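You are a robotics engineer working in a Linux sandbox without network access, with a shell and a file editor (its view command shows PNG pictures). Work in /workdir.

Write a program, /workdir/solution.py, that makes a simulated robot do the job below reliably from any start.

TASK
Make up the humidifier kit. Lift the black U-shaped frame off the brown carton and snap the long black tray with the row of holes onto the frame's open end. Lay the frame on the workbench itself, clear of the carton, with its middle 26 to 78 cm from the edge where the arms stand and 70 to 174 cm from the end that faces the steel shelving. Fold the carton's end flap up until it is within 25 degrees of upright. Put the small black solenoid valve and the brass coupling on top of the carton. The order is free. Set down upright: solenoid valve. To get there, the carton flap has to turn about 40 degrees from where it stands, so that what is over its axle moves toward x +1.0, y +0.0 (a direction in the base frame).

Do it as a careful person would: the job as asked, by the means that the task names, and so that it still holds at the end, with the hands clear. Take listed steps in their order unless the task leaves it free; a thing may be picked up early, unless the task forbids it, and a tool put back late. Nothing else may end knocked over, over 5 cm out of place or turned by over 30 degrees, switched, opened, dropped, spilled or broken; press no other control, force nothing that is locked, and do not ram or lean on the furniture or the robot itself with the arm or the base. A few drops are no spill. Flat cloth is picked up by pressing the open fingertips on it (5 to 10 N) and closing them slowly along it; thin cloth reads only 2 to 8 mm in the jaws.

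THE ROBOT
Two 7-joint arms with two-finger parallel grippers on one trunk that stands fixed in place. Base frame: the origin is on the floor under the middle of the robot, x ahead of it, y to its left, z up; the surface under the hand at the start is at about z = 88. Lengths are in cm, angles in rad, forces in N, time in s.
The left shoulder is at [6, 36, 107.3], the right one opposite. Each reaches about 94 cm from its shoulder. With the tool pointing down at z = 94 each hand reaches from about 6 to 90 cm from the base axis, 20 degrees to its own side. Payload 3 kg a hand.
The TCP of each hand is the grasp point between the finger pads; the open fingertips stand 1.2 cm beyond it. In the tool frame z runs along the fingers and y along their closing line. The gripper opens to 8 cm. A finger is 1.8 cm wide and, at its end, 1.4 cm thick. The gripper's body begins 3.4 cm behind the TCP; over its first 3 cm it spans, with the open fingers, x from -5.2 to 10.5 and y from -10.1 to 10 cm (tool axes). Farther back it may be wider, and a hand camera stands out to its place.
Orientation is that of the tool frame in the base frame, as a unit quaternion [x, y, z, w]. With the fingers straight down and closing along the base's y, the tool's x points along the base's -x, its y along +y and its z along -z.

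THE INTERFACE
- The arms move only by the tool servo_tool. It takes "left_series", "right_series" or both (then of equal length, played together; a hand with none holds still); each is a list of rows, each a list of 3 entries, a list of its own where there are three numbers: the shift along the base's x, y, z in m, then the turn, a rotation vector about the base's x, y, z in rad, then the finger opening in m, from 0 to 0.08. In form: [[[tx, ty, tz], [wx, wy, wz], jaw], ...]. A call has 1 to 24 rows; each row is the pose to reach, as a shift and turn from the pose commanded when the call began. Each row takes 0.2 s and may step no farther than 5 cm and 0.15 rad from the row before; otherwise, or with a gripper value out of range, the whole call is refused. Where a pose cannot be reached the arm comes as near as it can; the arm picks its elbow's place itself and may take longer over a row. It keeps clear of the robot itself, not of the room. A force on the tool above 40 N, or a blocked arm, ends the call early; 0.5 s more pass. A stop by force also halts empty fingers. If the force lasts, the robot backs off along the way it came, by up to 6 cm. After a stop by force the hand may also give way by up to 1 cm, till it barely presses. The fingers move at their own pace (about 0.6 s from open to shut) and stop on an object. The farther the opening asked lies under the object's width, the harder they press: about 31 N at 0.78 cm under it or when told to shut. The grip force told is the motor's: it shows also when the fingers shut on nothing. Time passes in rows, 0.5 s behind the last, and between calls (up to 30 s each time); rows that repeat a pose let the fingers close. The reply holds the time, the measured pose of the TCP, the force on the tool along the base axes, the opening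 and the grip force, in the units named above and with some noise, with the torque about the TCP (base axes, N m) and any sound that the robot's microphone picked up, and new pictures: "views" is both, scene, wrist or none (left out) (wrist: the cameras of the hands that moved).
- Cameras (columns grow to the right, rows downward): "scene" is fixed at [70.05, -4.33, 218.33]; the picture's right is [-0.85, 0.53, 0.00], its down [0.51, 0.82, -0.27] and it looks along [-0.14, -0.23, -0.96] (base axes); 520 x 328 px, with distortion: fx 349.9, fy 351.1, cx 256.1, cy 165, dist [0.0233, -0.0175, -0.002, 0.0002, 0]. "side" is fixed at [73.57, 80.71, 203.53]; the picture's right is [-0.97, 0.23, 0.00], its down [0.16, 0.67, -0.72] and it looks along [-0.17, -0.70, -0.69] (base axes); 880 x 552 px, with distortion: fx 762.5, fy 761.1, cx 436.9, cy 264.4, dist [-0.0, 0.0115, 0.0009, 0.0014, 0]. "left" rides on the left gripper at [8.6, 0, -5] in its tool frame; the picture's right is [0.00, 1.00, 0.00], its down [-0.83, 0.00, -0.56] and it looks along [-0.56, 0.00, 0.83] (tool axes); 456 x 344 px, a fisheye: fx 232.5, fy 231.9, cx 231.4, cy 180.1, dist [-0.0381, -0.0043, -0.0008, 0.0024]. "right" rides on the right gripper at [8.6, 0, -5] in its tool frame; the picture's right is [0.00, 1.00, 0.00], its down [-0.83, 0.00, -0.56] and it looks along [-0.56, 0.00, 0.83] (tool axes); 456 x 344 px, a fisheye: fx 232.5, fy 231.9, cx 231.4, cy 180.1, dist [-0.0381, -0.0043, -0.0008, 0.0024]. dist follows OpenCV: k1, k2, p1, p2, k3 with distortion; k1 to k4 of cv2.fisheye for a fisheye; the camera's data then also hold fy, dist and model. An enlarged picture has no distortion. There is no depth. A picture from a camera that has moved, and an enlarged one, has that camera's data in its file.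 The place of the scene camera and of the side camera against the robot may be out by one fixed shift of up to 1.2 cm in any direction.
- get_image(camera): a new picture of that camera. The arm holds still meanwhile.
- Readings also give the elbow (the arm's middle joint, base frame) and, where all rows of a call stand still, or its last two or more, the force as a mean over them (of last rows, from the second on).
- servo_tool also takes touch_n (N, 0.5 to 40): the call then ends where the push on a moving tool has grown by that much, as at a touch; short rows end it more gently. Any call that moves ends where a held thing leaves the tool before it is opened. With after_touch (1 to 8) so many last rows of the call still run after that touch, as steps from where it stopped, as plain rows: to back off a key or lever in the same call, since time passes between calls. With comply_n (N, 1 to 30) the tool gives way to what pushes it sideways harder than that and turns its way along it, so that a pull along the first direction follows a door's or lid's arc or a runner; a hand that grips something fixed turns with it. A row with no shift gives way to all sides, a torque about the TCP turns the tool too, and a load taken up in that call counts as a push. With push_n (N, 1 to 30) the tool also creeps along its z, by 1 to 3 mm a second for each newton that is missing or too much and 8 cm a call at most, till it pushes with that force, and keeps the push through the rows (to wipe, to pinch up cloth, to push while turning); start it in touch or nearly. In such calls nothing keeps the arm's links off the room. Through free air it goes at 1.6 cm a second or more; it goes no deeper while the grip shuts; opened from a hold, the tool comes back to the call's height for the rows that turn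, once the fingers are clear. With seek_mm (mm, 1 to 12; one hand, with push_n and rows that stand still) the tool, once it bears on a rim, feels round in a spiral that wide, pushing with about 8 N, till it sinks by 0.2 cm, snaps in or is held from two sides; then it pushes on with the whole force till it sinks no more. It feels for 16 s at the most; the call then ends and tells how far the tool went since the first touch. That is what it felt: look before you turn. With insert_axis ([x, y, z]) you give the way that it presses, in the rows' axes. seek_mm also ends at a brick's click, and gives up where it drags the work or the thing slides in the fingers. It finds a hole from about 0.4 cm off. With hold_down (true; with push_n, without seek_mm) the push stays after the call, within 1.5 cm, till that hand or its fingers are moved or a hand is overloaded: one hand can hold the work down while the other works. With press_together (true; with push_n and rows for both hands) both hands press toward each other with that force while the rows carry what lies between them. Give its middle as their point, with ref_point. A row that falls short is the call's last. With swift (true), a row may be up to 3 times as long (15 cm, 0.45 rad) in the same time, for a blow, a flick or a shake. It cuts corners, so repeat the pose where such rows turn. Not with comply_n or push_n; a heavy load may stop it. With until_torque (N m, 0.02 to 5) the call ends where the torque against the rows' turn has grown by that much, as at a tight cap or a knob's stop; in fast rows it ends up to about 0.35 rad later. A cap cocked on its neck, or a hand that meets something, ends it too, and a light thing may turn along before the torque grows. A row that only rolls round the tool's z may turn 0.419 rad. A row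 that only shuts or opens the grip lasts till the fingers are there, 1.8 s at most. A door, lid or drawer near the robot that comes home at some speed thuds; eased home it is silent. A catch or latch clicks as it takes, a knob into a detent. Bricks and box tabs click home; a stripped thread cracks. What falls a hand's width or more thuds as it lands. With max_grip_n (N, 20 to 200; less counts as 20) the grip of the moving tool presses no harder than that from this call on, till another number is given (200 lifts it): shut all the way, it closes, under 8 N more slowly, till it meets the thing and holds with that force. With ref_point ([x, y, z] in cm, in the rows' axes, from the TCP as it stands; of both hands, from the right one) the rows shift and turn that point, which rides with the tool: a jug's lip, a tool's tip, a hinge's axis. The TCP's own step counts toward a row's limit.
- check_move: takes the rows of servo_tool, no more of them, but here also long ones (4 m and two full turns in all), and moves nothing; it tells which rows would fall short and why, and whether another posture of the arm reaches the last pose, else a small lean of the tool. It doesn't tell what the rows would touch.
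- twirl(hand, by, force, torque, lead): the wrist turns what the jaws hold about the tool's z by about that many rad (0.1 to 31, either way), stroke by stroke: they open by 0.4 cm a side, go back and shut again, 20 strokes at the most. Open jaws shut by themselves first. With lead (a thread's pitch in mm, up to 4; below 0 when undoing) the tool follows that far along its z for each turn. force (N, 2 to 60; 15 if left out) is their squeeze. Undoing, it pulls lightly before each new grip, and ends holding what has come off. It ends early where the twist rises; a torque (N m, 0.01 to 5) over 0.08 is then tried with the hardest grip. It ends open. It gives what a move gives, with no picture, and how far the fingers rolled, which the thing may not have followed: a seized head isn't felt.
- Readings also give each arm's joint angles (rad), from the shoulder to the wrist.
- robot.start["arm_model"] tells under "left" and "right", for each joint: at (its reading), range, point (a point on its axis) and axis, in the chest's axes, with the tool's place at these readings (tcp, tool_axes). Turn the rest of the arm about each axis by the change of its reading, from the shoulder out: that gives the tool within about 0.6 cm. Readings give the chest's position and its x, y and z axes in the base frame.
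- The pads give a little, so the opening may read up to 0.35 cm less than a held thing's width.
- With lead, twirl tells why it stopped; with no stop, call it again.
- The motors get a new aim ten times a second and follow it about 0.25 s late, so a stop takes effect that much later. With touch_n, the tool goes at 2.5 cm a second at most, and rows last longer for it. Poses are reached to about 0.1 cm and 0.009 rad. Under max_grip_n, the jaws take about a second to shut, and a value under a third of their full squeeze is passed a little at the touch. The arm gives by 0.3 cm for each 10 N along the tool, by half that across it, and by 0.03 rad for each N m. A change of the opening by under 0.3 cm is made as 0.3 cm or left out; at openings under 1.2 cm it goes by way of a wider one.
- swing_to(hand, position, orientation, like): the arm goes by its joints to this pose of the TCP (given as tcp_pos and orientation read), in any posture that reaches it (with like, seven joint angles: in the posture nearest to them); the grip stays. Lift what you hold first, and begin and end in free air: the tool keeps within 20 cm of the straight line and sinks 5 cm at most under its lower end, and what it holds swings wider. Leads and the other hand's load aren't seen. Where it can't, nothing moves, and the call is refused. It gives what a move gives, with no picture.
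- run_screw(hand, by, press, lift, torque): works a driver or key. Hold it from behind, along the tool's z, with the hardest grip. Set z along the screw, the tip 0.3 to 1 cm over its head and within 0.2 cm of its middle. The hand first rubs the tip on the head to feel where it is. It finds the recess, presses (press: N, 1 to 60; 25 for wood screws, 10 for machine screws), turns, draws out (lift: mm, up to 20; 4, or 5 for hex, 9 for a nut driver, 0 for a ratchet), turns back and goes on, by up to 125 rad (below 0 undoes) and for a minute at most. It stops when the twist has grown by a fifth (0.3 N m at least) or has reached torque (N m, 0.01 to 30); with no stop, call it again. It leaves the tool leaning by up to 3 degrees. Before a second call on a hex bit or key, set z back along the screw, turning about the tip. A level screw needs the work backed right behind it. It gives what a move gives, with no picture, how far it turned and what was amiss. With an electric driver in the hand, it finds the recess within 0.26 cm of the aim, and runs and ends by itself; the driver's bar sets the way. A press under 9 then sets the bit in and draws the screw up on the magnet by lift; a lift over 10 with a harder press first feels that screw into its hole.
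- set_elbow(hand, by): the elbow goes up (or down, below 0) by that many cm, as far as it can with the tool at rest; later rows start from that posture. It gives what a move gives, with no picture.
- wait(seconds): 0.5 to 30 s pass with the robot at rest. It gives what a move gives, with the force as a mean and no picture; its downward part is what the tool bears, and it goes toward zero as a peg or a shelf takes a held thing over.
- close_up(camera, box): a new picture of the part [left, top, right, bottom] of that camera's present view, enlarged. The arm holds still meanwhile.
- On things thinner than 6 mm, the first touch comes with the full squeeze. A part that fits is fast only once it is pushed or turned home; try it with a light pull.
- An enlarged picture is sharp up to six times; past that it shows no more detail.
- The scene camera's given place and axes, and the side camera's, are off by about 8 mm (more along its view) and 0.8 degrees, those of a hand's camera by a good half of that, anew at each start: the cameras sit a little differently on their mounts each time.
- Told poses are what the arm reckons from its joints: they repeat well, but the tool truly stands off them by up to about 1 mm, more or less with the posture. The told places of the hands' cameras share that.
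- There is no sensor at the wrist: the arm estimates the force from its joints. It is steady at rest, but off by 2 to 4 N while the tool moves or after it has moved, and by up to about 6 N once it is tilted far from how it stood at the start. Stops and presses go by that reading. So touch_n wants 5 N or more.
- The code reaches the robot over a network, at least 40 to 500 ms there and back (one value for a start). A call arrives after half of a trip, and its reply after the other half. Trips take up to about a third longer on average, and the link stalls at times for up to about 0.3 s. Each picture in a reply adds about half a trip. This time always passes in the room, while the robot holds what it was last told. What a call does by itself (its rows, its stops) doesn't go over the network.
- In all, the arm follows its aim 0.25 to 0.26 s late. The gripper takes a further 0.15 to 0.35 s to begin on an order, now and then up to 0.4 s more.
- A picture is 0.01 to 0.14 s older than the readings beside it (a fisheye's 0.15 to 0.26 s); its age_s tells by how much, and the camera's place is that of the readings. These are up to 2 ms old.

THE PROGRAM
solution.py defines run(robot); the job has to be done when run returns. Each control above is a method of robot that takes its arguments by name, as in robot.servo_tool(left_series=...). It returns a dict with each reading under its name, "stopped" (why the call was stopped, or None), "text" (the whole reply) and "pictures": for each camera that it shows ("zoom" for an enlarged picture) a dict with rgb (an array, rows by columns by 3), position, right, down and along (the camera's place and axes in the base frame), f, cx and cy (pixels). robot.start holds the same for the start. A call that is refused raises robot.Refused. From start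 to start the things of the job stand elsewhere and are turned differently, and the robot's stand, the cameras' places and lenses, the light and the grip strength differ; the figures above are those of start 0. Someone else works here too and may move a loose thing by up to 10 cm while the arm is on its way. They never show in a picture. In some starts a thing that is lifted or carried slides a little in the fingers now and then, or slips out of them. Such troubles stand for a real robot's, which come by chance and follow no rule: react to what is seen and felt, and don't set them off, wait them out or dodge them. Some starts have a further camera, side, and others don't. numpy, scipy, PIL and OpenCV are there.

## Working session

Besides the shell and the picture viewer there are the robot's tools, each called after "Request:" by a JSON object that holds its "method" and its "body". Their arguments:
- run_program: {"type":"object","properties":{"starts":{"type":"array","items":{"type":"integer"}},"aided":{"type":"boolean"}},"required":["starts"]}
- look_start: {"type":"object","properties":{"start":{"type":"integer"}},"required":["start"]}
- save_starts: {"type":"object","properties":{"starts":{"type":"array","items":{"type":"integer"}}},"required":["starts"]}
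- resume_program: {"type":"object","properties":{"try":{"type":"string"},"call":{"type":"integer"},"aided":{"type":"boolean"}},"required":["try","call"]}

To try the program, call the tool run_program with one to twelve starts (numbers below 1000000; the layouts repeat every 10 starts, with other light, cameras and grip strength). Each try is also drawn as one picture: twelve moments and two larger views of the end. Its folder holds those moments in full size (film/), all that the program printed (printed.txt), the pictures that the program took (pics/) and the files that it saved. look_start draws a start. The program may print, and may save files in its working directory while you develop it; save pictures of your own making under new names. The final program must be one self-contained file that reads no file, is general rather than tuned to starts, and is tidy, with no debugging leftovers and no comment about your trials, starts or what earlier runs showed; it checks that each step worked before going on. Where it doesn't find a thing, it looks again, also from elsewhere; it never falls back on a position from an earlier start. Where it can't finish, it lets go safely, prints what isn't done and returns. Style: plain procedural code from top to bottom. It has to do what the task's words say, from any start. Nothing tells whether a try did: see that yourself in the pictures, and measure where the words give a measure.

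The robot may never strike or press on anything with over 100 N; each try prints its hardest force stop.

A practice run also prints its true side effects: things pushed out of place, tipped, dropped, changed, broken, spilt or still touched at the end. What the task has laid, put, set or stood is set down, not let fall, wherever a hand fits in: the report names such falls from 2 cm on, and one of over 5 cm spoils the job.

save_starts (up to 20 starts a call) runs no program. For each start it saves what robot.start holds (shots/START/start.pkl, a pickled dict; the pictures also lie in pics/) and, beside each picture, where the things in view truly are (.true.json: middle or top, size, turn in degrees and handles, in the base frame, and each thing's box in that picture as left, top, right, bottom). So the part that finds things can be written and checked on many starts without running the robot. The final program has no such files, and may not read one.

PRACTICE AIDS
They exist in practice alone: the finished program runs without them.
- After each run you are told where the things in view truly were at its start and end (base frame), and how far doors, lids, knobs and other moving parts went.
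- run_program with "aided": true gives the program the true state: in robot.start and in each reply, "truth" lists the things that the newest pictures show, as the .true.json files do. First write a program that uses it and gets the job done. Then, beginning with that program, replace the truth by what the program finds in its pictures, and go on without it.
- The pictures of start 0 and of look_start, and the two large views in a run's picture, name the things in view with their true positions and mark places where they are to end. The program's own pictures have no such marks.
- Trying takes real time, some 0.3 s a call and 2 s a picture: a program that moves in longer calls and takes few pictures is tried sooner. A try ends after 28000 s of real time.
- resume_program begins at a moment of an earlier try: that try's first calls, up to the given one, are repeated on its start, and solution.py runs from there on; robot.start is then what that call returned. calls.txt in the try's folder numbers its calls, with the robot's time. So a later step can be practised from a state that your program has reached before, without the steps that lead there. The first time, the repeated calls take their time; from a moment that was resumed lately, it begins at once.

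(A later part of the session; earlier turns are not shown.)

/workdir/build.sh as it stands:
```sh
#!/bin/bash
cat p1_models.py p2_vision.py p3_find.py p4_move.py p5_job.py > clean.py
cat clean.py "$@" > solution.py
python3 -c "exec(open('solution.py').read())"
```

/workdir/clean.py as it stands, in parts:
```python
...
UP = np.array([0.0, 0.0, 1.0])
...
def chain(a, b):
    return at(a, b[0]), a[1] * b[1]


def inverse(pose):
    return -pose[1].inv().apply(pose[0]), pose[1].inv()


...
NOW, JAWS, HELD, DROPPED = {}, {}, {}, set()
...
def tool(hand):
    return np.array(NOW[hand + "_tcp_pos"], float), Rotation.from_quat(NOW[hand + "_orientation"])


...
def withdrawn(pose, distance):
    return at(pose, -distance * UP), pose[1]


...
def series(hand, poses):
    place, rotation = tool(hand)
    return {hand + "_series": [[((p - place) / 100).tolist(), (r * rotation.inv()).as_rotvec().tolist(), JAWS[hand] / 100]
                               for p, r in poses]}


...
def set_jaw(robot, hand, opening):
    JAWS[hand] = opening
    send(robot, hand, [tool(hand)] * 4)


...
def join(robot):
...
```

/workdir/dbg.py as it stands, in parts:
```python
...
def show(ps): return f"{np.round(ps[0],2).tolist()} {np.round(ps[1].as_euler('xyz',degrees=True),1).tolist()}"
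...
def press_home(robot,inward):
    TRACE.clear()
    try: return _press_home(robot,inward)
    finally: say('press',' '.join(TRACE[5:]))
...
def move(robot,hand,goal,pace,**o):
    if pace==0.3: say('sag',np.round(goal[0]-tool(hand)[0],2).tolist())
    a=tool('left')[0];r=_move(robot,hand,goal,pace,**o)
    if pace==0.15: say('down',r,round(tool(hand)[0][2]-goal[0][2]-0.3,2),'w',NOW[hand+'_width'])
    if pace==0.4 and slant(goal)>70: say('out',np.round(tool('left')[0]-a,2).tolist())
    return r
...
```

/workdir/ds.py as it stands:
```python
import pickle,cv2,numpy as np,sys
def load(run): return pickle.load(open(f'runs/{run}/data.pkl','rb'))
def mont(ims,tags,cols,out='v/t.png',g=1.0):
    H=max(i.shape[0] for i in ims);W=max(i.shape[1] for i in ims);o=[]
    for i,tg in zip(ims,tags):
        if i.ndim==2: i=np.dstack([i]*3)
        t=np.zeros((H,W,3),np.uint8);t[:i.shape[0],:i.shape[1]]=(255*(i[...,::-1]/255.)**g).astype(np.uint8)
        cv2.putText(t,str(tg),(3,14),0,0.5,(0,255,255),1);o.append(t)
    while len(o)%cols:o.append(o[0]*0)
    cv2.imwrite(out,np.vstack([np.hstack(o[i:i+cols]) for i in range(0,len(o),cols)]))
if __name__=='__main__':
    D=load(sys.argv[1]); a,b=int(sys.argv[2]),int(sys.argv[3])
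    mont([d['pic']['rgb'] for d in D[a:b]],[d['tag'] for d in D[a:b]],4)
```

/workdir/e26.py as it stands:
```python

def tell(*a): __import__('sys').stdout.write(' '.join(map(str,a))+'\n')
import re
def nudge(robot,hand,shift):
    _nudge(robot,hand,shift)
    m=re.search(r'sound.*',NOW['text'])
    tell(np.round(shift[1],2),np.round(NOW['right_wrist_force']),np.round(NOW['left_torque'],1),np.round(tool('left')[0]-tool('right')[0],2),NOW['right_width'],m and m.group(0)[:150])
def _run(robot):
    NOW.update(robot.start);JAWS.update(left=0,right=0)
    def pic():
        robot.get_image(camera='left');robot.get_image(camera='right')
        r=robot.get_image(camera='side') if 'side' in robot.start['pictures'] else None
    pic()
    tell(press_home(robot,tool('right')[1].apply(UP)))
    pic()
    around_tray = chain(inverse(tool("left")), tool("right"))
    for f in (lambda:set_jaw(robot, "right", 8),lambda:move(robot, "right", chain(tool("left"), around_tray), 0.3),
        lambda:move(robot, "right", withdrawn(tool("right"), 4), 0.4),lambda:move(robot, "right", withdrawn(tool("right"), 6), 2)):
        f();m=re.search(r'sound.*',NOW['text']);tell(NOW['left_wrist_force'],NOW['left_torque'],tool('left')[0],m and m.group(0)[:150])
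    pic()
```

```bash
cd /workdir && grep -rho ".\{80\}snap.\{80\}" runs/00*/printed.txt | head -5; sed -i "s/m=re.search(r'sound.\*',NOW\['text'\])/m=re.search(r'.*(snap|click|thud|crack|heard).*',NOW['text'])/g" e26.py && ./build.sh dbg.py e26.py; ls runs/061_start81/pics; python3 - <<'E'
import cv2,glob,numpy as np
from ds import mont
fs=sorted(glob.glob('runs/061_start81/pics/*.png'));fs=[f for f in fs if '/000' not in f and 'side' not in f and 'scene' not in f]
mont([cv2.imread(f)[...,::-1] for f in fs],[f[-14:] for f in fs],2,g=.6)
E
```

```text
186_left.json
186_left.png
187_right.json
187_right.png
206_left.json
206_left.png
207_right.json
207_right.png
213_left.json
213_left.png
214_right.json
214_right.png
```

Request:
{"method": "resume_program", "body": {"try": "060_start81", "call": 160}}

```text
start 81: the program ran to its end; ended at 252 s after 27 calls; force stops 0; side effects: pad frame is still touched; picture: runs/062_start81/film.png
truly, at the start (base frame, cm): new pad frame middle [48.0, -4.8, 95.8], turned 180.0 degrees; grey workbench top [77.0, -35.0, 88.0], turned -90.0 degrees; carton flap middle [26.1, -2.0, 89.7], turned to 45.0 degrees (shut 0.0, open 170.0); brass coupling middle [68.6, -58.8, 89.4], turned -162.0 degrees; water panel carton middle [45.1, -2.0, 90.5], turned 0.0 degrees; solenoid valve middle [74.4, -32.7, 90.9], turned -81.0 degrees; tuck tongue middle [25.1, -2.0, 91.9], turned to -0.0 degrees (shut 0.0, open 95.0); clean distribution tray middle [50.0, -35.0, 90.5], turned 0.0 degrees
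truly, at the end (base frame, cm): new pad frame middle [48.4, -0.9, 105.5], turned 180.0 degrees; grey workbench top [77.0, -35.0, 88.0], turned -90.0 degrees; carton flap middle [27.1, -2.0, 90.3], turned to 18.5 degrees (shut 0.0, open 170.0); brass coupling middle [68.6, -58.8, 89.4], turned -162.0 degrees; water panel carton middle [45.3, -2.0, 90.5], turned 0.0 degrees; solenoid valve middle [74.4, -32.7, 90.9], turned -81.0 degrees; clean distribution tray middle [48.3, -18.4, 105.5], turned 0.0 degrees; tuck tongue middle [27.2, -2.0, 92.7], turned to 0.1 degrees (shut 0.0, open 95.0); ink pad middle [60.4, 48.5, 88.6], turned -90.0 degrees; ink pad lid middle [67.8, 48.5, 88.2], turned to 180.0 degrees (shut 0.0, open 180.0)
truly, parts that move: carton flap turns from 0 (shut) to 170 (open) degrees: 45 at the start, 18.5 to 45 on the way, 18.5 at the end; tuck tongue turns from 0 (shut) to 95 (open) degrees: -0 at the start, -0 to 0.1 on the way, 0.1 at the end; ink pad lid turns from 0 (shut) to 180 (open) degrees: 180 at the start, 180 to 180 on the way, 180 at the end
0.25 [-1.  0.  2.] [0.3 0.1 0. ] [-0.22 36.5   1.99] 4.5 None
0.25 [2. 1. 1.] [0.4 0.1 0. ] [-0.21 36.27  2.03] 4.5 None
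0.25 [ 0. -0.  1.] [0.4 0.1 0. ] [-0.21 36.02  1.96] 4.5 None
0.25 [-1. -2.  2.] [0.4 0.1 0. ] [-0.21 35.76  2.02] 4.5 None
0.25 [-0. -0.  2.] [0.3 0.1 0. ] [-0.2  35.55  2.02] 4.5 None
0.25 [-1. -0.  2.] [ 0.4  0.1 -0. ] [-0.24 35.28  2.04] 4.5 None
0.25 [-0. -2.  2.] [ 0.5  0.1 -0. ] [-0.23 35.2   2.  ] 4.5 None
0.25 [ 0. -6.  3.] [0.6 0.1 0. ] [-0.21 35.19  2.01] 4.5 None
0.25 [ -1. -11.   1.] [-0.1  0.1 -0.2] [-0.24 35.2   2.04] 4.5 None
0.25 [  1. -10.   1.] [ 0.6  0.2 -0.2] [-0.2  35.19  2.  ] 4.5 None
0.25 [  0. -17.   0.] [-0.2  0.2 -0.2] [-0.22 35.16  2.08] 4.5 None
0.25 [  0. -18.   1.] [ 0.2  0.3 -0.2] [-0.21 35.19  2.  ] 4.5 None
0.25 [  0. -23.   0.] [ 0.2  0.2 -0.2] [-0.29 35.14  2.07] 4.5 None
0.25 [ -0. -23.   2.] [ 0.1  0.2 -0.2] [-0.26 35.09  2.07] 4.5 heard: snap
-1.28 [-0. -8. -0.] [-0.   0.4 -0.2] [-0.24 35.1   2.  ] 4.5 None
-0.43 [ 0. -1.  0.] [ 0.1  0.3 -0.2] [-0.23 35.12  1.95] 4.5 None
-0.05 [ 1. -1. -0.] [ 0.1  0.3 -0.2] [-0.22 35.12  1.96] 4.5 None
True
[0.7, 1.7, -3.0] [0.52, 0.22, -0.01] [ 48.06  16.36 107.66] None
[0.8, 2.0, -3.1] [0.48, 0.23, -0.01] [ 48.06  16.36 107.65] None
[0.7, 1.6, -3.1] [0.52, 0.22, -0.01] [ 48.06  16.35 107.65] None
[0.5, 1.8, -3.6] [0.5, 0.17, -0.06] [ 48.06  16.36 107.66] None
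```

View /workdir/v/t.png

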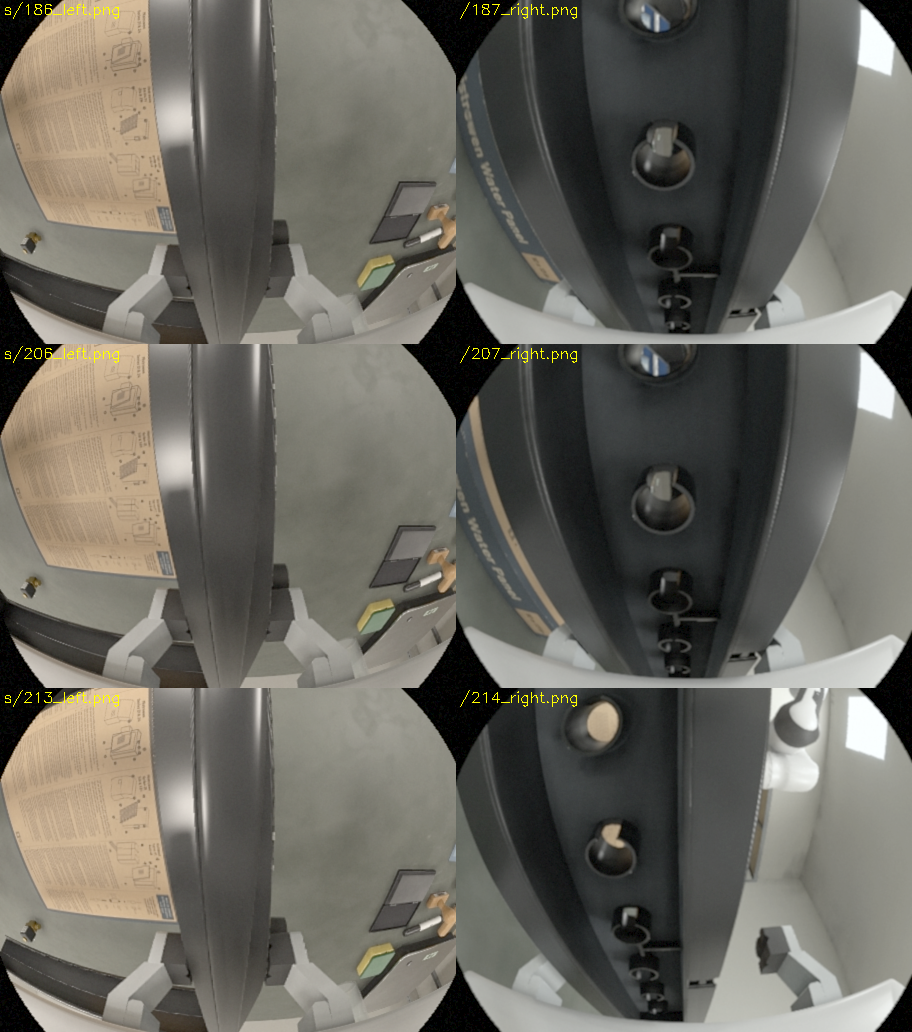

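```bash
cd /workdir && cat > e27.py <<'E'

def tell(*a): __import__('sys').stdout.write(' '.join(map(str,a))+'\n')
import re
def _run(robot):
    NOW.update(robot.start);JAWS.update(left=0,right=0)
    def st(tag):
        NOW.update(robot.servo_tool(**series('right',[tool('right')]*2),views='both'))
        t=NOW['truth'];t={o['name']:o for o in (t['things'] if isinstance(t,dict) else t)}
        f,y=t.get('new pad frame',{}),t.get('clean distribution tray',{})
        tell(tag,'F',f.get('centre'),f.get('foot_top_z'),'T',y.get('centre'),y.get('foot_top_z'),y.get('tilt'),'R',show(tool('right')),'L',show(tool('left')),NOW['left_width'],NOW['left_grasp_force'],NOW['right_wrist_force'],NOW['left_torque'][0],re.findall(r'heard.*',NOW['text']))
    st('before')
    tell(press_home(robot,tool('right')[1].apply(UP)))
    st('pressed')
    around_tray = chain(inverse(tool("left")), tool("right"))
    set_jaw(robot, "right", 8);st('open')
    move(robot, "right", chain(tool("left"), around_tray), 0.3);st('follow')
    for k in range(4):
        move(robot, "right", withdrawn(tool("right"), 1), 0.4);st('out'+str(re.findall(r'heard.*',NOW['text'])))
E
./build.sh dbg.py e27.py
```

```text
(no output)
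```

Request:
{"method": "resume_program", "body": {"try": "060_start81", "call": 160, "aided": true}}

```text
start 81: the program ran to its end; ended at 260 s after 31 calls; force stops 0; side effects: pad frame is still touched; picture: runs/063_start81/film.png
truly, at the start (base frame, cm): new pad frame middle [48.0, -4.8, 95.8], turned 180.0 degrees; grey workbench top [77.0, -35.0, 88.0], turned -90.0 degrees; carton flap middle [26.1, -2.0, 89.7], turned to 45.0 degrees (shut 0.0, open 170.0); brass coupling middle [68.6, -58.8, 89.4], turned -162.0 degrees; water panel carton middle [45.1, -2.0, 90.5], turned 0.0 degrees; solenoid valve middle [74.4, -32.7, 90.9], turned -81.0 degrees; tuck tongue middle [25.1, -2.0, 91.9], turned to -0.0 degrees (shut 0.0, open 95.0); clean distribution tray middle [50.0, -35.0, 90.5], turned 0.0 degrees
truly, at the end (base frame, cm): new pad frame middle [48.4, -0.9, 105.5], turned 180.0 degrees; grey workbench top [77.0, -35.0, 88.0], turned -90.0 degrees; carton flap middle [27.1, -2.0, 90.3], turned to 18.5 degrees (shut 0.0, open 170.0); brass coupling middle [68.6, -58.8, 89.4], turned -162.0 degrees; water panel carton middle [45.3, -2.0, 90.5], turned 0.0 degrees; solenoid valve middle [74.4, -32.7, 90.9], turned -81.0 degrees; clean distribution tray middle [48.3, -18.4, 105.5], turned 0.0 degrees; tuck tongue middle [27.2, -2.0, 92.7], turned to 0.1 degrees (shut 0.0, open 95.0); ink pad middle [60.4, 48.5, 88.6], turned -90.0 degrees; ink pad lid middle [67.8, 48.5, 88.2], turned to 180.0 degrees (shut 0.0, open 180.0)
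truly, parts that move: carton flap turns from 0 (shut) to 170 (open) degrees: 45 at the start, 18.5 to 45 on the way, 18.5 at the end; tuck tongue turns from 0 (shut) to 95 (open) degrees: -0 at the start, -0 to 0.1 on the way, 0.1 at the end; ink pad lid turns from 0 (shut) to 180 (open) degrees: 180 at the start, 180 to 180 on the way, 180 at the end
before F [48.3, -0.9, 105.6] [102.6, 108.5] T [48.2, -20.1, 105.7] [102.1, 109.2] 90 R [48.25, -20.46, 105.75] [90.3, -0.1, 179.8] L [48.06, 16.31, 107.72] [-179.5, 0.2, -179.9] 3.02 45.6 [-0.2, -1.3, 1.6] 0.34 []
True
pressed F [48.3, -0.9, 105.6] [102.6, 108.5] T [48.2, -18.4, 105.7] [102.1, 109.2] 90 R [48.25, -18.74, 105.73] [90.2, -0.1, 179.3] L [48.03, 16.35, 107.7] [-179.7, 0.1, 179.9] 3.02 45.7 [1.7, -4.6, 2.8] 0.2 []
open F [48.4, -0.9, 105.5] [102.5, 108.4] T [48.3, -18.4, 105.5] [101.8, 109.1] 90 R [48.21, -18.67, 105.74] [90.2, -0.1, 179.8] L [48.06, 16.34, 107.65] [-179.8, 0.5, -179.9] 3.02 45.9 [-1.1, -0.7, 2.0] 0.47 []
follow F [48.4, -0.9, 105.5] [102.5, 108.4] T [48.3, -18.4, 105.5] [101.8, 109.1] 90 R [48.46, -18.72, 105.6] [90.2, -0.1, 179.8] L [48.06, 16.34, 107.65] [-179.7, 0.5, -179.9] 3.02 45.5 [-1.3, -0.9, 1.6] 0.51 []
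out[] F [48.4, -0.9, 105.5] [102.5, 108.4] T [48.3, -18.4, 105.5] [101.8, 109.1] 90 R [48.45, -19.7, 105.58] [90.0, 0.4, 179.8] L [48.06, 16.34, 107.65] [-179.7, 0.5, -179.9] 3.02 46.2 [-0.9, 0.4, 2.1] 0.5 []
out[] F [48.4, -0.9, 105.5] [102.5, 108.4] T [48.3, -18.4, 105.5] [101.8, 109.1] 90 R [48.47, -20.76, 105.58] [90.0, 0.4, 179.8] L [48.06, 16.34, 107.65] [-179.8, 0.5, -179.9] 3.02 45.5 [-1.1, 0.7, 2.2] 0.53 []
out[] F [48.4, -0.9, 105.5] [102.5, 108.4] T [48.3, -18.4, 105.5] [101.8, 109.1] 90 R [48.53, -21.71, 105.57] [90.0, 0.4, 179.8] L [48.06, 16.34, 107.65] [-179.8, 0.5, -179.9] 3.02 45.9 [0.1, 0.9, 3.9] 0.53 []
out[] F [48.4, -0.9, 105.5] [102.5, 108.4] T [48.3, -18.4, 105.5] [101.8, 109.1] 90 R [48.48, -22.74, 105.57] [90.0, 0.4, 179.8] L [48.06, 16.34, 107.65] [-179.7, 0.5, -179.9] 3.02 46.5 [-1.6, 1.7, 3.6] 0.52 []
```

```bash
cd /workdir; ls; wc -l p*.py; cat build.sh; cat p5_job.py
```

```text
ba.py
build.sh
cal.pkl
clean.py
dbg.py
dl.py
ds.py
dv.py
e1.py
e10.py
e11.py
e12.py
e13.py
e14.py
e15.py
e16.py
e17.py
e18.py
e18v.py
e19.py
e2.py
e20.py
e20v.py
e21.py
e22.py
e23.py
e24.py
e25.py
e26.py
e27.py
e3.py
e30.py
e31.py
e32.py
e33.py
e4.py
e5.py
e6.py
e7.py
e8.py
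e9.py
ed.py
final_v60.py
lib.py
meas.py
mkprobe.py
mont.py
p1_models.py
p1_old.py
p2_old.py
p2_vision.py
p3_find.py
p4_move.py
p4_v29.py
p4_v41.py
p5_job.py
p5_v29.py
p5_v41.py
pics
ref.pkl
refine.py
rev.py
runs
shots
solution.py
start0
t1.py
t10.py
t11.py
t12.py
t13.py
t14.py
t15.py
t16.py
t17.py
t18.py
t19.py
t2.py
t20.py
t21.py
t22.py
t3.py
t31.py
t32.py
t33.py
t34.py
t35.py
t36.py
t37.py
t4.py
t5.py
t6.py
t7.py
t8.py
t9.py
tile.py
v
v.sh
vB.py
   166 p1_models.py
   155 p1_old.py
   262 p2_old.py
   260 p2_vision.py
   113 p3_find.py
   251 p4_move.py
   239 p4_v29.py
   239 p4_v41.py
   436 p5_job.py
   399 p5_v29.py
   427 p5_v41.py
  2947 total
#!/bin/bash
cat p1_models.py p2_vision.py p3_find.py p4_move.py p5_job.py > clean.py
cat clean.py "$@" > solution.py
python3 -c "exec(open('solution.py').read())"


# ---------------------------------------------------------------- taking and setting down

# Per thing: the TCP's place in it, the usual opening, the widths to expect by closing direction, the turns that leave it
# looking the same, and the share of its outline that has to show from close above.
GRIPS = {
    "frame": dict(point=(0, 17.2, 2.25), opening=6, widths={0: (2.7, 3.3)}, flips=(0,), share=0.25),
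    "tray": dict(point=(0, 0, 0.4), opening=8, widths={0: (4.3, 4.65)}, flips=(0, 180), share=0.38),
    "valve": dict(point=(0, 0, 4.3), opening=7, widths={90: (2.8, 3.6), 0: (2.7, 4.2)}, flips=(0,), share=0.4),
    "coupling": dict(point=(0, 0, 0.25), opening=8, widths={90: (4.8, 5.5), 0: (2.0, 3.3)}, flips=(0,), share=0.45),
}
GRIPS["kit"] = GRIPS["frame"]
# Where to aim the tray between the frame's arms, across and up, in the order to try.
SEAT_AIMS = (0.14, 0), (0.4, 0), (0.14, -0.3), (-0.12, 0), (0.14, 0.3), (0.14, -0.6)
ROOM, MISSED = {}, {}


def slant(pose):
    """How far the tool leans from pointing straight down."""
    return 180 - tilt(pose)


def off_bearing(hand, pose):
    return abs((heading((pose[0], pose[1] * DOWN.inv())) - bearing(hand, pose[0]) + 180) % 360 - 180)


def stands(name, grip):
    """Whether the hand stays off the surface when it sets the thing down upright in this grip."""
    return at(chain(upright(name, (0, 0, 0), 0), grip), np.vstack(hand_solids(GRIPS[name]["opening"])))[:, 2].min() > 0.2


def grips(hand, name, place, things):
    """Grips that keep clear of these things, the handiest first; small things have more of them, for tight places.

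    Each is (the thing's pose, the tool's pose in the thing's frame, the opening, the range of widths to expect).
    """
    spec, ranked = GRIPS[name], []
    sides, leans, cramped = (0,), (0,), [(False, 0, 0)]
    if name in SMALL:
        sides, leans = (0, 180), range(-100, 101, 10)
        cramped += itertools.product([True], (0, -20, 20), (0, 0.4))
    for (rank, (way, widths)), flip, side, lean, (tight, skew, higher) in itertools.product(
            enumerate(spec["widths"].items()), spec["flips"], sides, leans, cramped):
        pose = chain(place, (np.zeros(3), turn("z", flip)))
        grip = withdrawn((np.array(spec["point"], float), turn("yz", lean, way + side + skew) * DOWN), higher)
        grasp = chain(pose, grip)
        if slant(grasp) < 60:
            cost = (slant(grasp) / 30) ** 2 + (lean / 30) ** 2 + (off_bearing(hand, grasp) / 90) ** 2
            cost += rank + 3 * tight + abs(skew) / 5 + higher + 30 * (not stands(name, grip))
            ranked.append((cost, (pose, grip, widths[1] + 1.1 if tight else spec["opening"], widths), 0.25 if tight else 0.8))
    for _, option, gap in sorted(ranked, key=itemgetter(0)):
        grasp, solids = chain(*option[:2]), hand_solids(option[2])
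        on_the_way = grasp, raised(grasp, 2), withdrawn(grasp, 2), withdrawn(grasp, 4)
        if headroom(solids, grasp) > 0.2 and all(elbowroom(solids, pose, things) > gap for pose in on_the_way):
            yield option


def hover(name, pose, grip):
    """The tool's pose just short of the grip, with the fingertips a little above the thing."""
    grasp = chain(pose, grip)
    return withdrawn(grasp, (body(name, pose)[:, 2].max() + 2.7 - grasp[0][2]) / max(np.cos(np.radians(slant(grasp))), 0.6))


def still_there(picture, name, pose):
    """The thing's pose as seen just before the grip. A row of holes looks alike when shifted, so that is tried too.

    A thing that was missed here before, and has since been found here again, is taken to be there.
    """
    share, seen = judged([picture], name, pose, FLAT / 2)
    shifts = HOLE_PITCH * np.array([-2, -1, 1, 2]) if name == "tray" else []
    rivals = [judged([picture], name, (at(pose, (shift, 0, 0)), pose[1]), FLAT)[0] - 0.04 for shift in shifts]
    if share > max([GRIPS[name]["share"]] + rivals) and np.linalg.norm(seen[0] - pose[0]) < 1.2:
        return seen
    if np.linalg.norm(MISSED.pop(name, np.inf) - pose[0]) < 1:
        return pose
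    MISSED[name] = pose[0]
    raise Setback(f"the {name} is no longer where it was")


def take(robot, hand, name):
    options = list(itertools.islice(grips(hand, name, PLACES[name], besides(name)), 60))
    set_jaw(robot, hand, min([option[2] for option in options], default=8))
    pose, grip, opening, widths = options[go(robot, hand, [[hover(name, *o[:2]), chain(*o[:2])] for o in options])]
    set_jaw(robot, hand, opening)
    seen = still_there(photo(robot, hand), name, pose)
    move(robot, hand, hover(name, seen, grip), 1)
    if not move(robot, hand, chain(seen, grip), 0.4, touch_n=8):
        raise Setback(f"the fingers did not get around the {name}")
    set_jaw(robot, hand, 0)
    if not widths[0] < NOW[hand + "_width"] < widths[1]:
        let_go(robot, hand, opening)
        raise Setback(f"the fingers did not close on the {name} as they should")
    HELD[hand] = name, inverse(grip)
    move(robot, hand, raised(tool(hand), 3.2), 0.7)


def let_go(robot, hand, opening):
    HELD.pop(hand, None)
    set_jaw(robot, hand, opening)
    move(robot, hand, withdrawn(tool(hand), 5), 1.5)


def set_down(robot, hand, spots):
    """Sets the held thing down in the first of these poses that the hand can get it to."""
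    name, seat = HELD[hand]
    solids = hand_solids(GRIPS[name]["opening"])
    spots = [spot for spot in spots if elbowroom(solids, chain(spot, inverse(seat)), besides(name, "carton")) > 1.5][:60]
    goals = [chain(spot, inverse(seat)) for spot in spots]
    chosen = go(robot, hand, [[raised(goal, 3.2), goal] for goal in goals])
    if not move(robot, hand, raised(goals[chosen], -0.3), 0.15, touch_n=6) and not NOW["stopped"]:
        raise Setback(f"the {name} could not be lowered all the way")
    PLACES[name] = spots[chosen]
    DROPPED.discard(name)
    let_go(robot, hand, GRIPS[name]["opening"])


def free_spots(hand, name, places, yaws, gap, cost):
    """Poses of the held thing at these places that leave a gap to the other things, the cheapest first.

    They are upright if the grip allows it, and else turned so that a better grip comes in handy.
    """
    model, ranked = SHAPES[name], []
    grip = better = inverse(HELD[hand][1])
    stance = resting(model, model["rests"][0] if stands(name, grip) else PLACES[name][1])
    if not stands(name, grip):
        better = next(grips(hand, name, (places[0] + stance[0], stance[1]), {}), (None, grip))[1]
    for place, yaw in itertools.product(places, yaws):
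        spot = chain((place, turn("z", yaw)), stance)
        grasp = chain(spot, grip)
        if np.linalg.norm(grasp[0][:2] - SHOULDERS[hand]) < 80 and off_bearing(hand, grasp) < 110:
            ranked.append((cost(spot) + off_bearing(hand, chain(spot, better)) / 15, spot))
    things = besides(name) if places[0][2] == BENCH else besides(name, "carton")
    return [spot for _, spot in sorted(ranked, key=itemgetter(0))[:1500] if elbowroom([model["corners"]], spot, things) > gap]


def clutter(name, pose):
    """The share of the ground under a pose that did not look like bare bench in the survey."""
    low, high = SHAPES[name]["corners"].min(0) - 2, SHAPES[name]["corners"].max(0) + 2
    ground = at(pose, box(np.linspace(low[0], high[0], 12), np.linspace(low[1], high[1], 12), (0,)))
    return 1 - np.nan_to_num(sample(ROOM["bare"], np.float32(ground[None, :, 1::-1] + (100, 0)))).mean()


def zone(margin):
    """Where the frame's middle has to lie, as ranges of x and y."""
    edge, end = ROOM["edge"], ROOM["end"]
    return (edge + 26 + margin, edge + 78 - margin), (end - 174 + margin, end - 70 - margin)


def put_on_bench(robot, hand):
    """Sets the held thing down on free bench nearby; the frame goes where it has to end."""
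    name = HELD[hand][0]
    here = PLACES[name][0]
    if name in ("frame", "kit"):
        (xs, ys), yaws, gap = zone(6), range(-30, 61, 15), 3
    else:
        (xs, ys), yaws, gap = ((ROOM["edge"] + 18, 75), (-70, 35)), range(0, 360, 30), 4 if name == "tray" else 9
    places = box(np.arange(*xs, 1.5), np.arange(*ys, 4), (BENCH,))
    set_down(robot, hand, free_spots(hand, name, places, yaws, gap,
                                     lambda spot: np.linalg.norm(spot[0] - here) + 40 * clutter(name, spot)))


def drag_clear(robot, hand, name):
    """Drags a thing that lies too near others for any grip, with the shut fingertips pressed on its top."""
    place, rotation = PLACES[name]
    shift = max(turn("z", np.arange(0, 360, 30)).apply([5, 0, 0]),
                key=lambda way: elbowroom([SHAPES[name]["corners"]], (place + way, rotation), besides(name)))
    above = np.r_[at(PLACES[name], GRIPS[name]["point"])[:2], body(name, PLACES[name])[:, 2].max() + 2.7]
    over = [(above, turn("z", yaw) * DOWN) for yaw in (0, 45, -45, 90, -90)]
    set_jaw(robot, hand, 0)
    go(robot, hand, [[pose] for pose in over if elbowroom(hand_solids(0), raised(pose, -1.5), besides(name)) > 0.2])
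    if not move(robot, hand, raised(tool(hand), -2.7), 0.2, touch_n=6):
        move(robot, hand, (tool(hand)[0] + shift, tool(hand)[1]), 0.4, push_n=6)
    move(robot, hand, raised(tool(hand), 6), 2)


def topple(robot, hand, name):
    """Tips a thing that no grip can right, by pushing its top with the side of the shut fingers, if there is room."""
    place, rotation = PLACES[name]
    corners, across = body(name, PLACES[name]), unit(rotation.apply([0, 1, 0]) * (1, 1, 0))
    top = corners[corners[:, 2] > corners[:, 2].max() - 0.5].mean(0)
    toward_feet, away = sorted((across, -across), key=lambda push: push @ rotation.apply(UP))
    strokes = []
    for push, side in itertools.product([toward_feet, away] if name in SMALL else [toward_feet], (0, 180)):
        wrist = turn("z", np.degrees(np.arctan2(push[1], push[0])) + side) * DOWN
        room = elbowroom([SHAPES[name]["corners"]], (place + 4 * push, rotation), besides(name))
        if room > 0 and off_bearing(hand, (top, wrist)) <= 90:
            strokes.append([(top + ahead * push + rise * UP, wrist)
                            for ahead, rise in ((-4.5, -0.6), (-0.9, -0.6), (4.6, 0.2))])
    set_jaw(robot, hand, 0)
    chosen = travel(robot, hand, strokes)
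    if chosen is not None:
        for pose in strokes[chosen][1:]:
            move(robot, hand, pose, 0.4, touch_n=10)
        move(robot, hand, raised(tool(hand), 8), 2)
    return chosen is not None


# ---------------------------------------------------------------- the steps of the job

def get_bearings(robot):
    """Learns how the cameras sit, and where the things and the bench's edges are."""
    for hand in OTHER:
        set_jaw(robot, hand, 8)
        park(robot, hand)
    for hand in OTHER:
        learn_mount(photo(robot, hand))
    left = survey(robot, "left")
    for name in ("frame", "carton"):
        recognise(left, name, 34)
    right = survey(robot, "right")
    for name in ("coupling", "tray", "valve"):
        recognise(right, name, 34)
    ROOM["edge"] = edge = straight_edge(right, np.arange(12, 45, 0.4), np.arange(-70.0, -20), 0)
    ROOM["end"] = straight_edge(left, edge + np.arange(3.0, 48), np.arange(50, 125, 0.4), 1)
    ground = plane_grid(np.arange(0.0, 125), np.arange(-100.0, 100), BENCH)
    ROOM["bare"] = np.max([np.nan_to_num(sample(picture["maps"], pixels(picture, lens(picture), ground))[..., 3])
                           for picture in left + right], axis=0)
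    for name, pose in PLACES.items():
        ROOM["bare"][np.all(np.abs(at(inverse(pose), ground.reshape(-1, 3)))[:, :2]
                            < SHAPES[name]["corners"].max(0)[:2] + 3, axis=1).reshape(ground.shape[:2])] = 1
    return True


def fold_flap(robot):
    """Pushes the flap up with the side of the shut fingers."""
    locate(robot, "carton")
    carton = PLACES["carton"]
    pictures = look(robot, "right", at(carton, (-14.8, 0, 0)), 30, aims(10, heading(carton)))
    if pictures:
        PLACES["carton"] = carton = judged(pictures, "carton", carton, FLAT / 3)[1]
        if flap_angle(pictures[0]) < 23:
            return True
    start, end = ((at(carton, FLAP_AXLE + (x, 0, 3.4)), turn("z", heading(carton)) * DOWN) for x in (-6.5, -2.0))
    if elbowroom(hand_solids(0), end, besides("carton")) < 0.5:
        raise Setback("something is in the way at the flap")
    set_jaw(robot, "right", 0)
    go(robot, "right", [[start, end]])
    move(robot, "right", end, 0.35)
    move(robot, "right", start, 1)
    move(robot, "right", raised(start, 12), 3)
    return False


def hold_frame(robot):
    """Holds the frame level over the carton, with room for the other hand at its open end and over the tray."""
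    carton = PLACES["carton"][0]
    y = max(carton[1] + 1, body("tray", PLACES["tray"])[:, 1].max() + 30.5)
    place = np.array([np.clip(carton[0] + 3, 48, 58), y, BENCH + 17.5])
    if np.linalg.norm(PLACES["frame"][0] - place) > 2:
        go(robot, "left", [[chain((place, turn("z", 0)), inverse(HELD["left"][1]))]])


def measure_frame(robot):
    """Finds the held frame with the other hand's camera."""
    target = at(PLACES["frame"], (-5, -17.5, 0))
    pictures = [picture for roll in (0, 35)
                for picture in look(robot, "right", target, 26, [turn("yx", lean, roll) * DOWN for lean in (25, 13)])]
    if len(pictures) < 2:
        raise Setback("there is no room to look at the frame")
    share, pose = polished(pictures, "frame", PLACES["frame"], np.array([0.5, 0.3, 0.8, 3, 3, 1.5]), tool("left")[0])
    if share < SURE:
        raise Setback("the frame is not to be seen in the hand")
    PLACES["frame"] = fit(pictures, SHAPES["frame"], pose, besides("frame"), LOOSE, spans=(3, 2.5, 2, 2))
    HELD["left"] = "frame", chain(inverse(tool("left")), PLACES["frame"])


def slide_in(robot, frame, offset):
    """Leads the tray between the frame's arms in short steps, and tells whether it got in without shifting the frame."""
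    def goal(short):
        seat = TRAY_SEAT[0] + (offset[0], -short, offset[1]), TRAY_SEAT[1]
        return chain(chain(frame, seat), inverse(HELD["right"][1]))

    move(robot, "right", goal(5.5), 1)
    rest = tool("left")[0]
    for short in np.arange(4.9, 1.6, -0.35):
        move(robot, "right", goal(short), 1)
        if (tool("left")[0] - rest)[1] > 0.05:
            move(robot, "right", goal(5.5), 0.5)
            return False
    return True


def press_home(robot, inward):
    """Pushes until the snap is heard, then eases off; the other arm's give tells how hard the push is.

    A tray that jumps ahead without a snap has gone in crooked, and is not pushed any further.
    """
    rest, snapped = tool("left")[0], False
    for _ in range(30):
        before = tool("right")[0] - tool("left")[0]
        nudge(robot, "right", 0.25 * inward)
        snapped, jumped = "snap" in NOW["text"], (tool("right")[0] - tool("left")[0] - before) @ inward > 0.55
        if snapped or jumped or -np.dot(NOW["right_wrist_force"], inward) > 35 or (tool("left")[0] - rest) @ inward > 1.5:
            break
    for _ in range(3):
        nudge(robot, "right", -1.7 * max((tool("left")[0] - rest) @ inward - 0.03, 0) * inward)
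        snapped = snapped or "snap" in NOW["text"]
    return snapped


def snap_tray(robot):
    """Snaps the tray into the frame that the other hand holds, and lets go of it."""
    frame = PLACES["frame"]
    seated = chain(chain(frame, TRAY_SEAT), inverse(HELD["right"][1]))
    go(robot, "right", [[withdrawn(seated, 8), seated]])
    if not any(slide_in(robot, frame, offset) for offset in SEAT_AIMS):
        raise Setback("the tray does not go in between the frame's arms")
    if not press_home(robot, frame[1].apply([0, 1, 0])):
        raise Setback("the tray did not snap on")
    HELD["left"], PLACES["kit"] = ("kit", HELD["left"][1]), PLACES.pop("frame")
    del HELD["right"], PLACES["tray"]
    # The frame sags under the tray's weight; the fingers follow it so as not to catch the flanges.
    around_tray = chain(inverse(tool("left")), tool("right"))
    set_jaw(robot, "right", 8)
    move(robot, "right", chain(tool("left"), around_tray), 0.3)
    move(robot, "right", withdrawn(tool("right"), 4), 0.4)
    move(robot, "right", withdrawn(tool("right"), 6), 2)


def join(robot):
    if "left" in HELD:
        hold_frame(robot)
    locate(robot, "tray")
    if tilt(PLACES["tray"]) > 30:
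        if tilt(PLACES["tray"]) > 120 or not topple(robot, "right", "tray"):
            raise Setback("the tray cannot be put back on its feet")
        return
    for name in SMALL:
        if name in PLACES and not any(grips("right", "tray", PLACES["tray"], {name: PLACES[name]})):
            locate(robot, name)
            take(robot, "right", name)
            put_on_bench(robot, "right")
            return
    if "left" not in HELD:
        locate(robot, "frame")
        take(robot, "left", "frame")
    hold_frame(robot)
    measure_frame(robot)
    take(robot, "right", "tray")
    snap_tray(robot)


def make_kit(robot):
    """Snaps the tray on the frame and lays them on the bench."""
    if "kit" not in PLACES:
        join(robot)
        return False
    if "left" not in HELD:
        locate(robot, "kit")
        pose = PLACES["kit"]
        in_zone = all(low < value < high for value, (low, high) in zip(pose[0], zone(3)))
        clear = elbowroom([SHAPES["kit"]["corners"]], pose, besides("kit", *SMALL)) > 1
        if in_zone and clear and tilt(pose) < 4 and "kit" not in DROPPED:
            return True
        take(robot, "left", "kit")
    park(robot, "right")
    put_on_bench(robot, "left")
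    return False


def put_on_carton(robot, name, place, most_tilt):
    locate(robot, name)
    if on_carton(PLACES[name][0], 3.5) and tilt(PLACES[name]) < most_tilt and name not in DROPPED:
        return True
    hand, wanted = hand_for(name), at(PLACES["carton"], place)
    if tilt(PLACES[name]) > max(most_tilt, 97) and topple(robot, hand, name):
        return False
    if not any(grips(hand, name, PLACES[name], besides(name))):
        drag_clear(robot, hand, name)
        return False
    take(robot, hand, name)
    if tilt(PLACES[name]) > most_tilt and not stands(name, inverse(HELD[hand][1])):
        put_on_bench(robot, hand)
        return False
    # Drawn in first, the load doesn't pass over the frame that lies beyond the carton.
    travel(robot, hand, [[(np.minimum(tool(hand)[0], (wanted[0], np.inf, np.inf)), tool(hand)[1])]])
    places = at(PLACES["carton"], box(np.arange(-10, 11, 2.5), (-5, 0, 5), (0,)))
    set_down(robot, hand, free_spots(hand, name, places, range(0, 360, 30), 3, lambda spot: np.linalg.norm(spot[0] - wanted)))
    return False


def put_coupling(robot):
    return put_on_carton(robot, "coupling", (-5, -5, 0), 180)


def put_valve(robot):
    return put_on_carton(robot, "valve", (7.5, 5, 0), 15)


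def free_hands(robot, keep=()):
    """Sets down what the hands hold, but for the things to keep, and opens the empty ones clear of everything."""
    for hand in ("right", "left"):
        if hand not in HELD:
            if elbowroom(hand_solids(NOW[hand + "_width"]) + hand_solids(8), tool(hand), PLACES) < 1:
                let_go(robot, hand, JAWS[hand] or min(8, NOW[hand + "_width"] + 2))
            if JAWS[hand] < 8:
                set_jaw(robot, hand, 8)
        elif HELD[hand][0] not in keep:
            if HELD[hand][0] == "tray" and elbowroom([SHAPES["tray"]["corners"]], PLACES["tray"], besides("tray")) < 1:
                move(robot, hand, withdrawn(tool(hand), 7), 0.5)
            put_on_bench(robot, hand)


def finish(robot):
    free_hands(robot)
    for hand in OTHER:
        park(robot, hand)
    return True


def achieve(robot, step, tries):
    """Repeats a step until it finds its part of the job done, and tells whether it has."""
    for _ in range(tries):
        try:
            free_hands(robot, ("frame", "kit") if step is make_kit else ())
            if step(robot):
                return True
        except (Setback, robot.Refused) as setback:
            print(f"Setback: {setback}.")
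    return False


def run(robot):
    for memory in (MOUNTS, BENCH_COLOUR, PLACES, ROOM, MISSED, NOW, HELD, DROPPED):
        memory.clear()
    NOW.update(robot.start)
    JAWS.update(left=8, right=8)
    steps = {"the flap is not up": (fold_flap, 4), "the frame is not laid with the tray on it": (make_kit, 12),
             "the valve is not on the carton": (put_valve, 8), "the coupling is not on the carton": (put_coupling, 8)}
    undone = list(steps)
    if achieve(robot, get_bearings, 3):
        for _ in range(2):
            undone = [words for words, (step, tries) in steps.items() if not achieve(robot, step, tries)]
    achieve(robot, finish, 3)
    print("Not done: " + "; ".join(undone) + "." if undone else "The kit is made up.")
```

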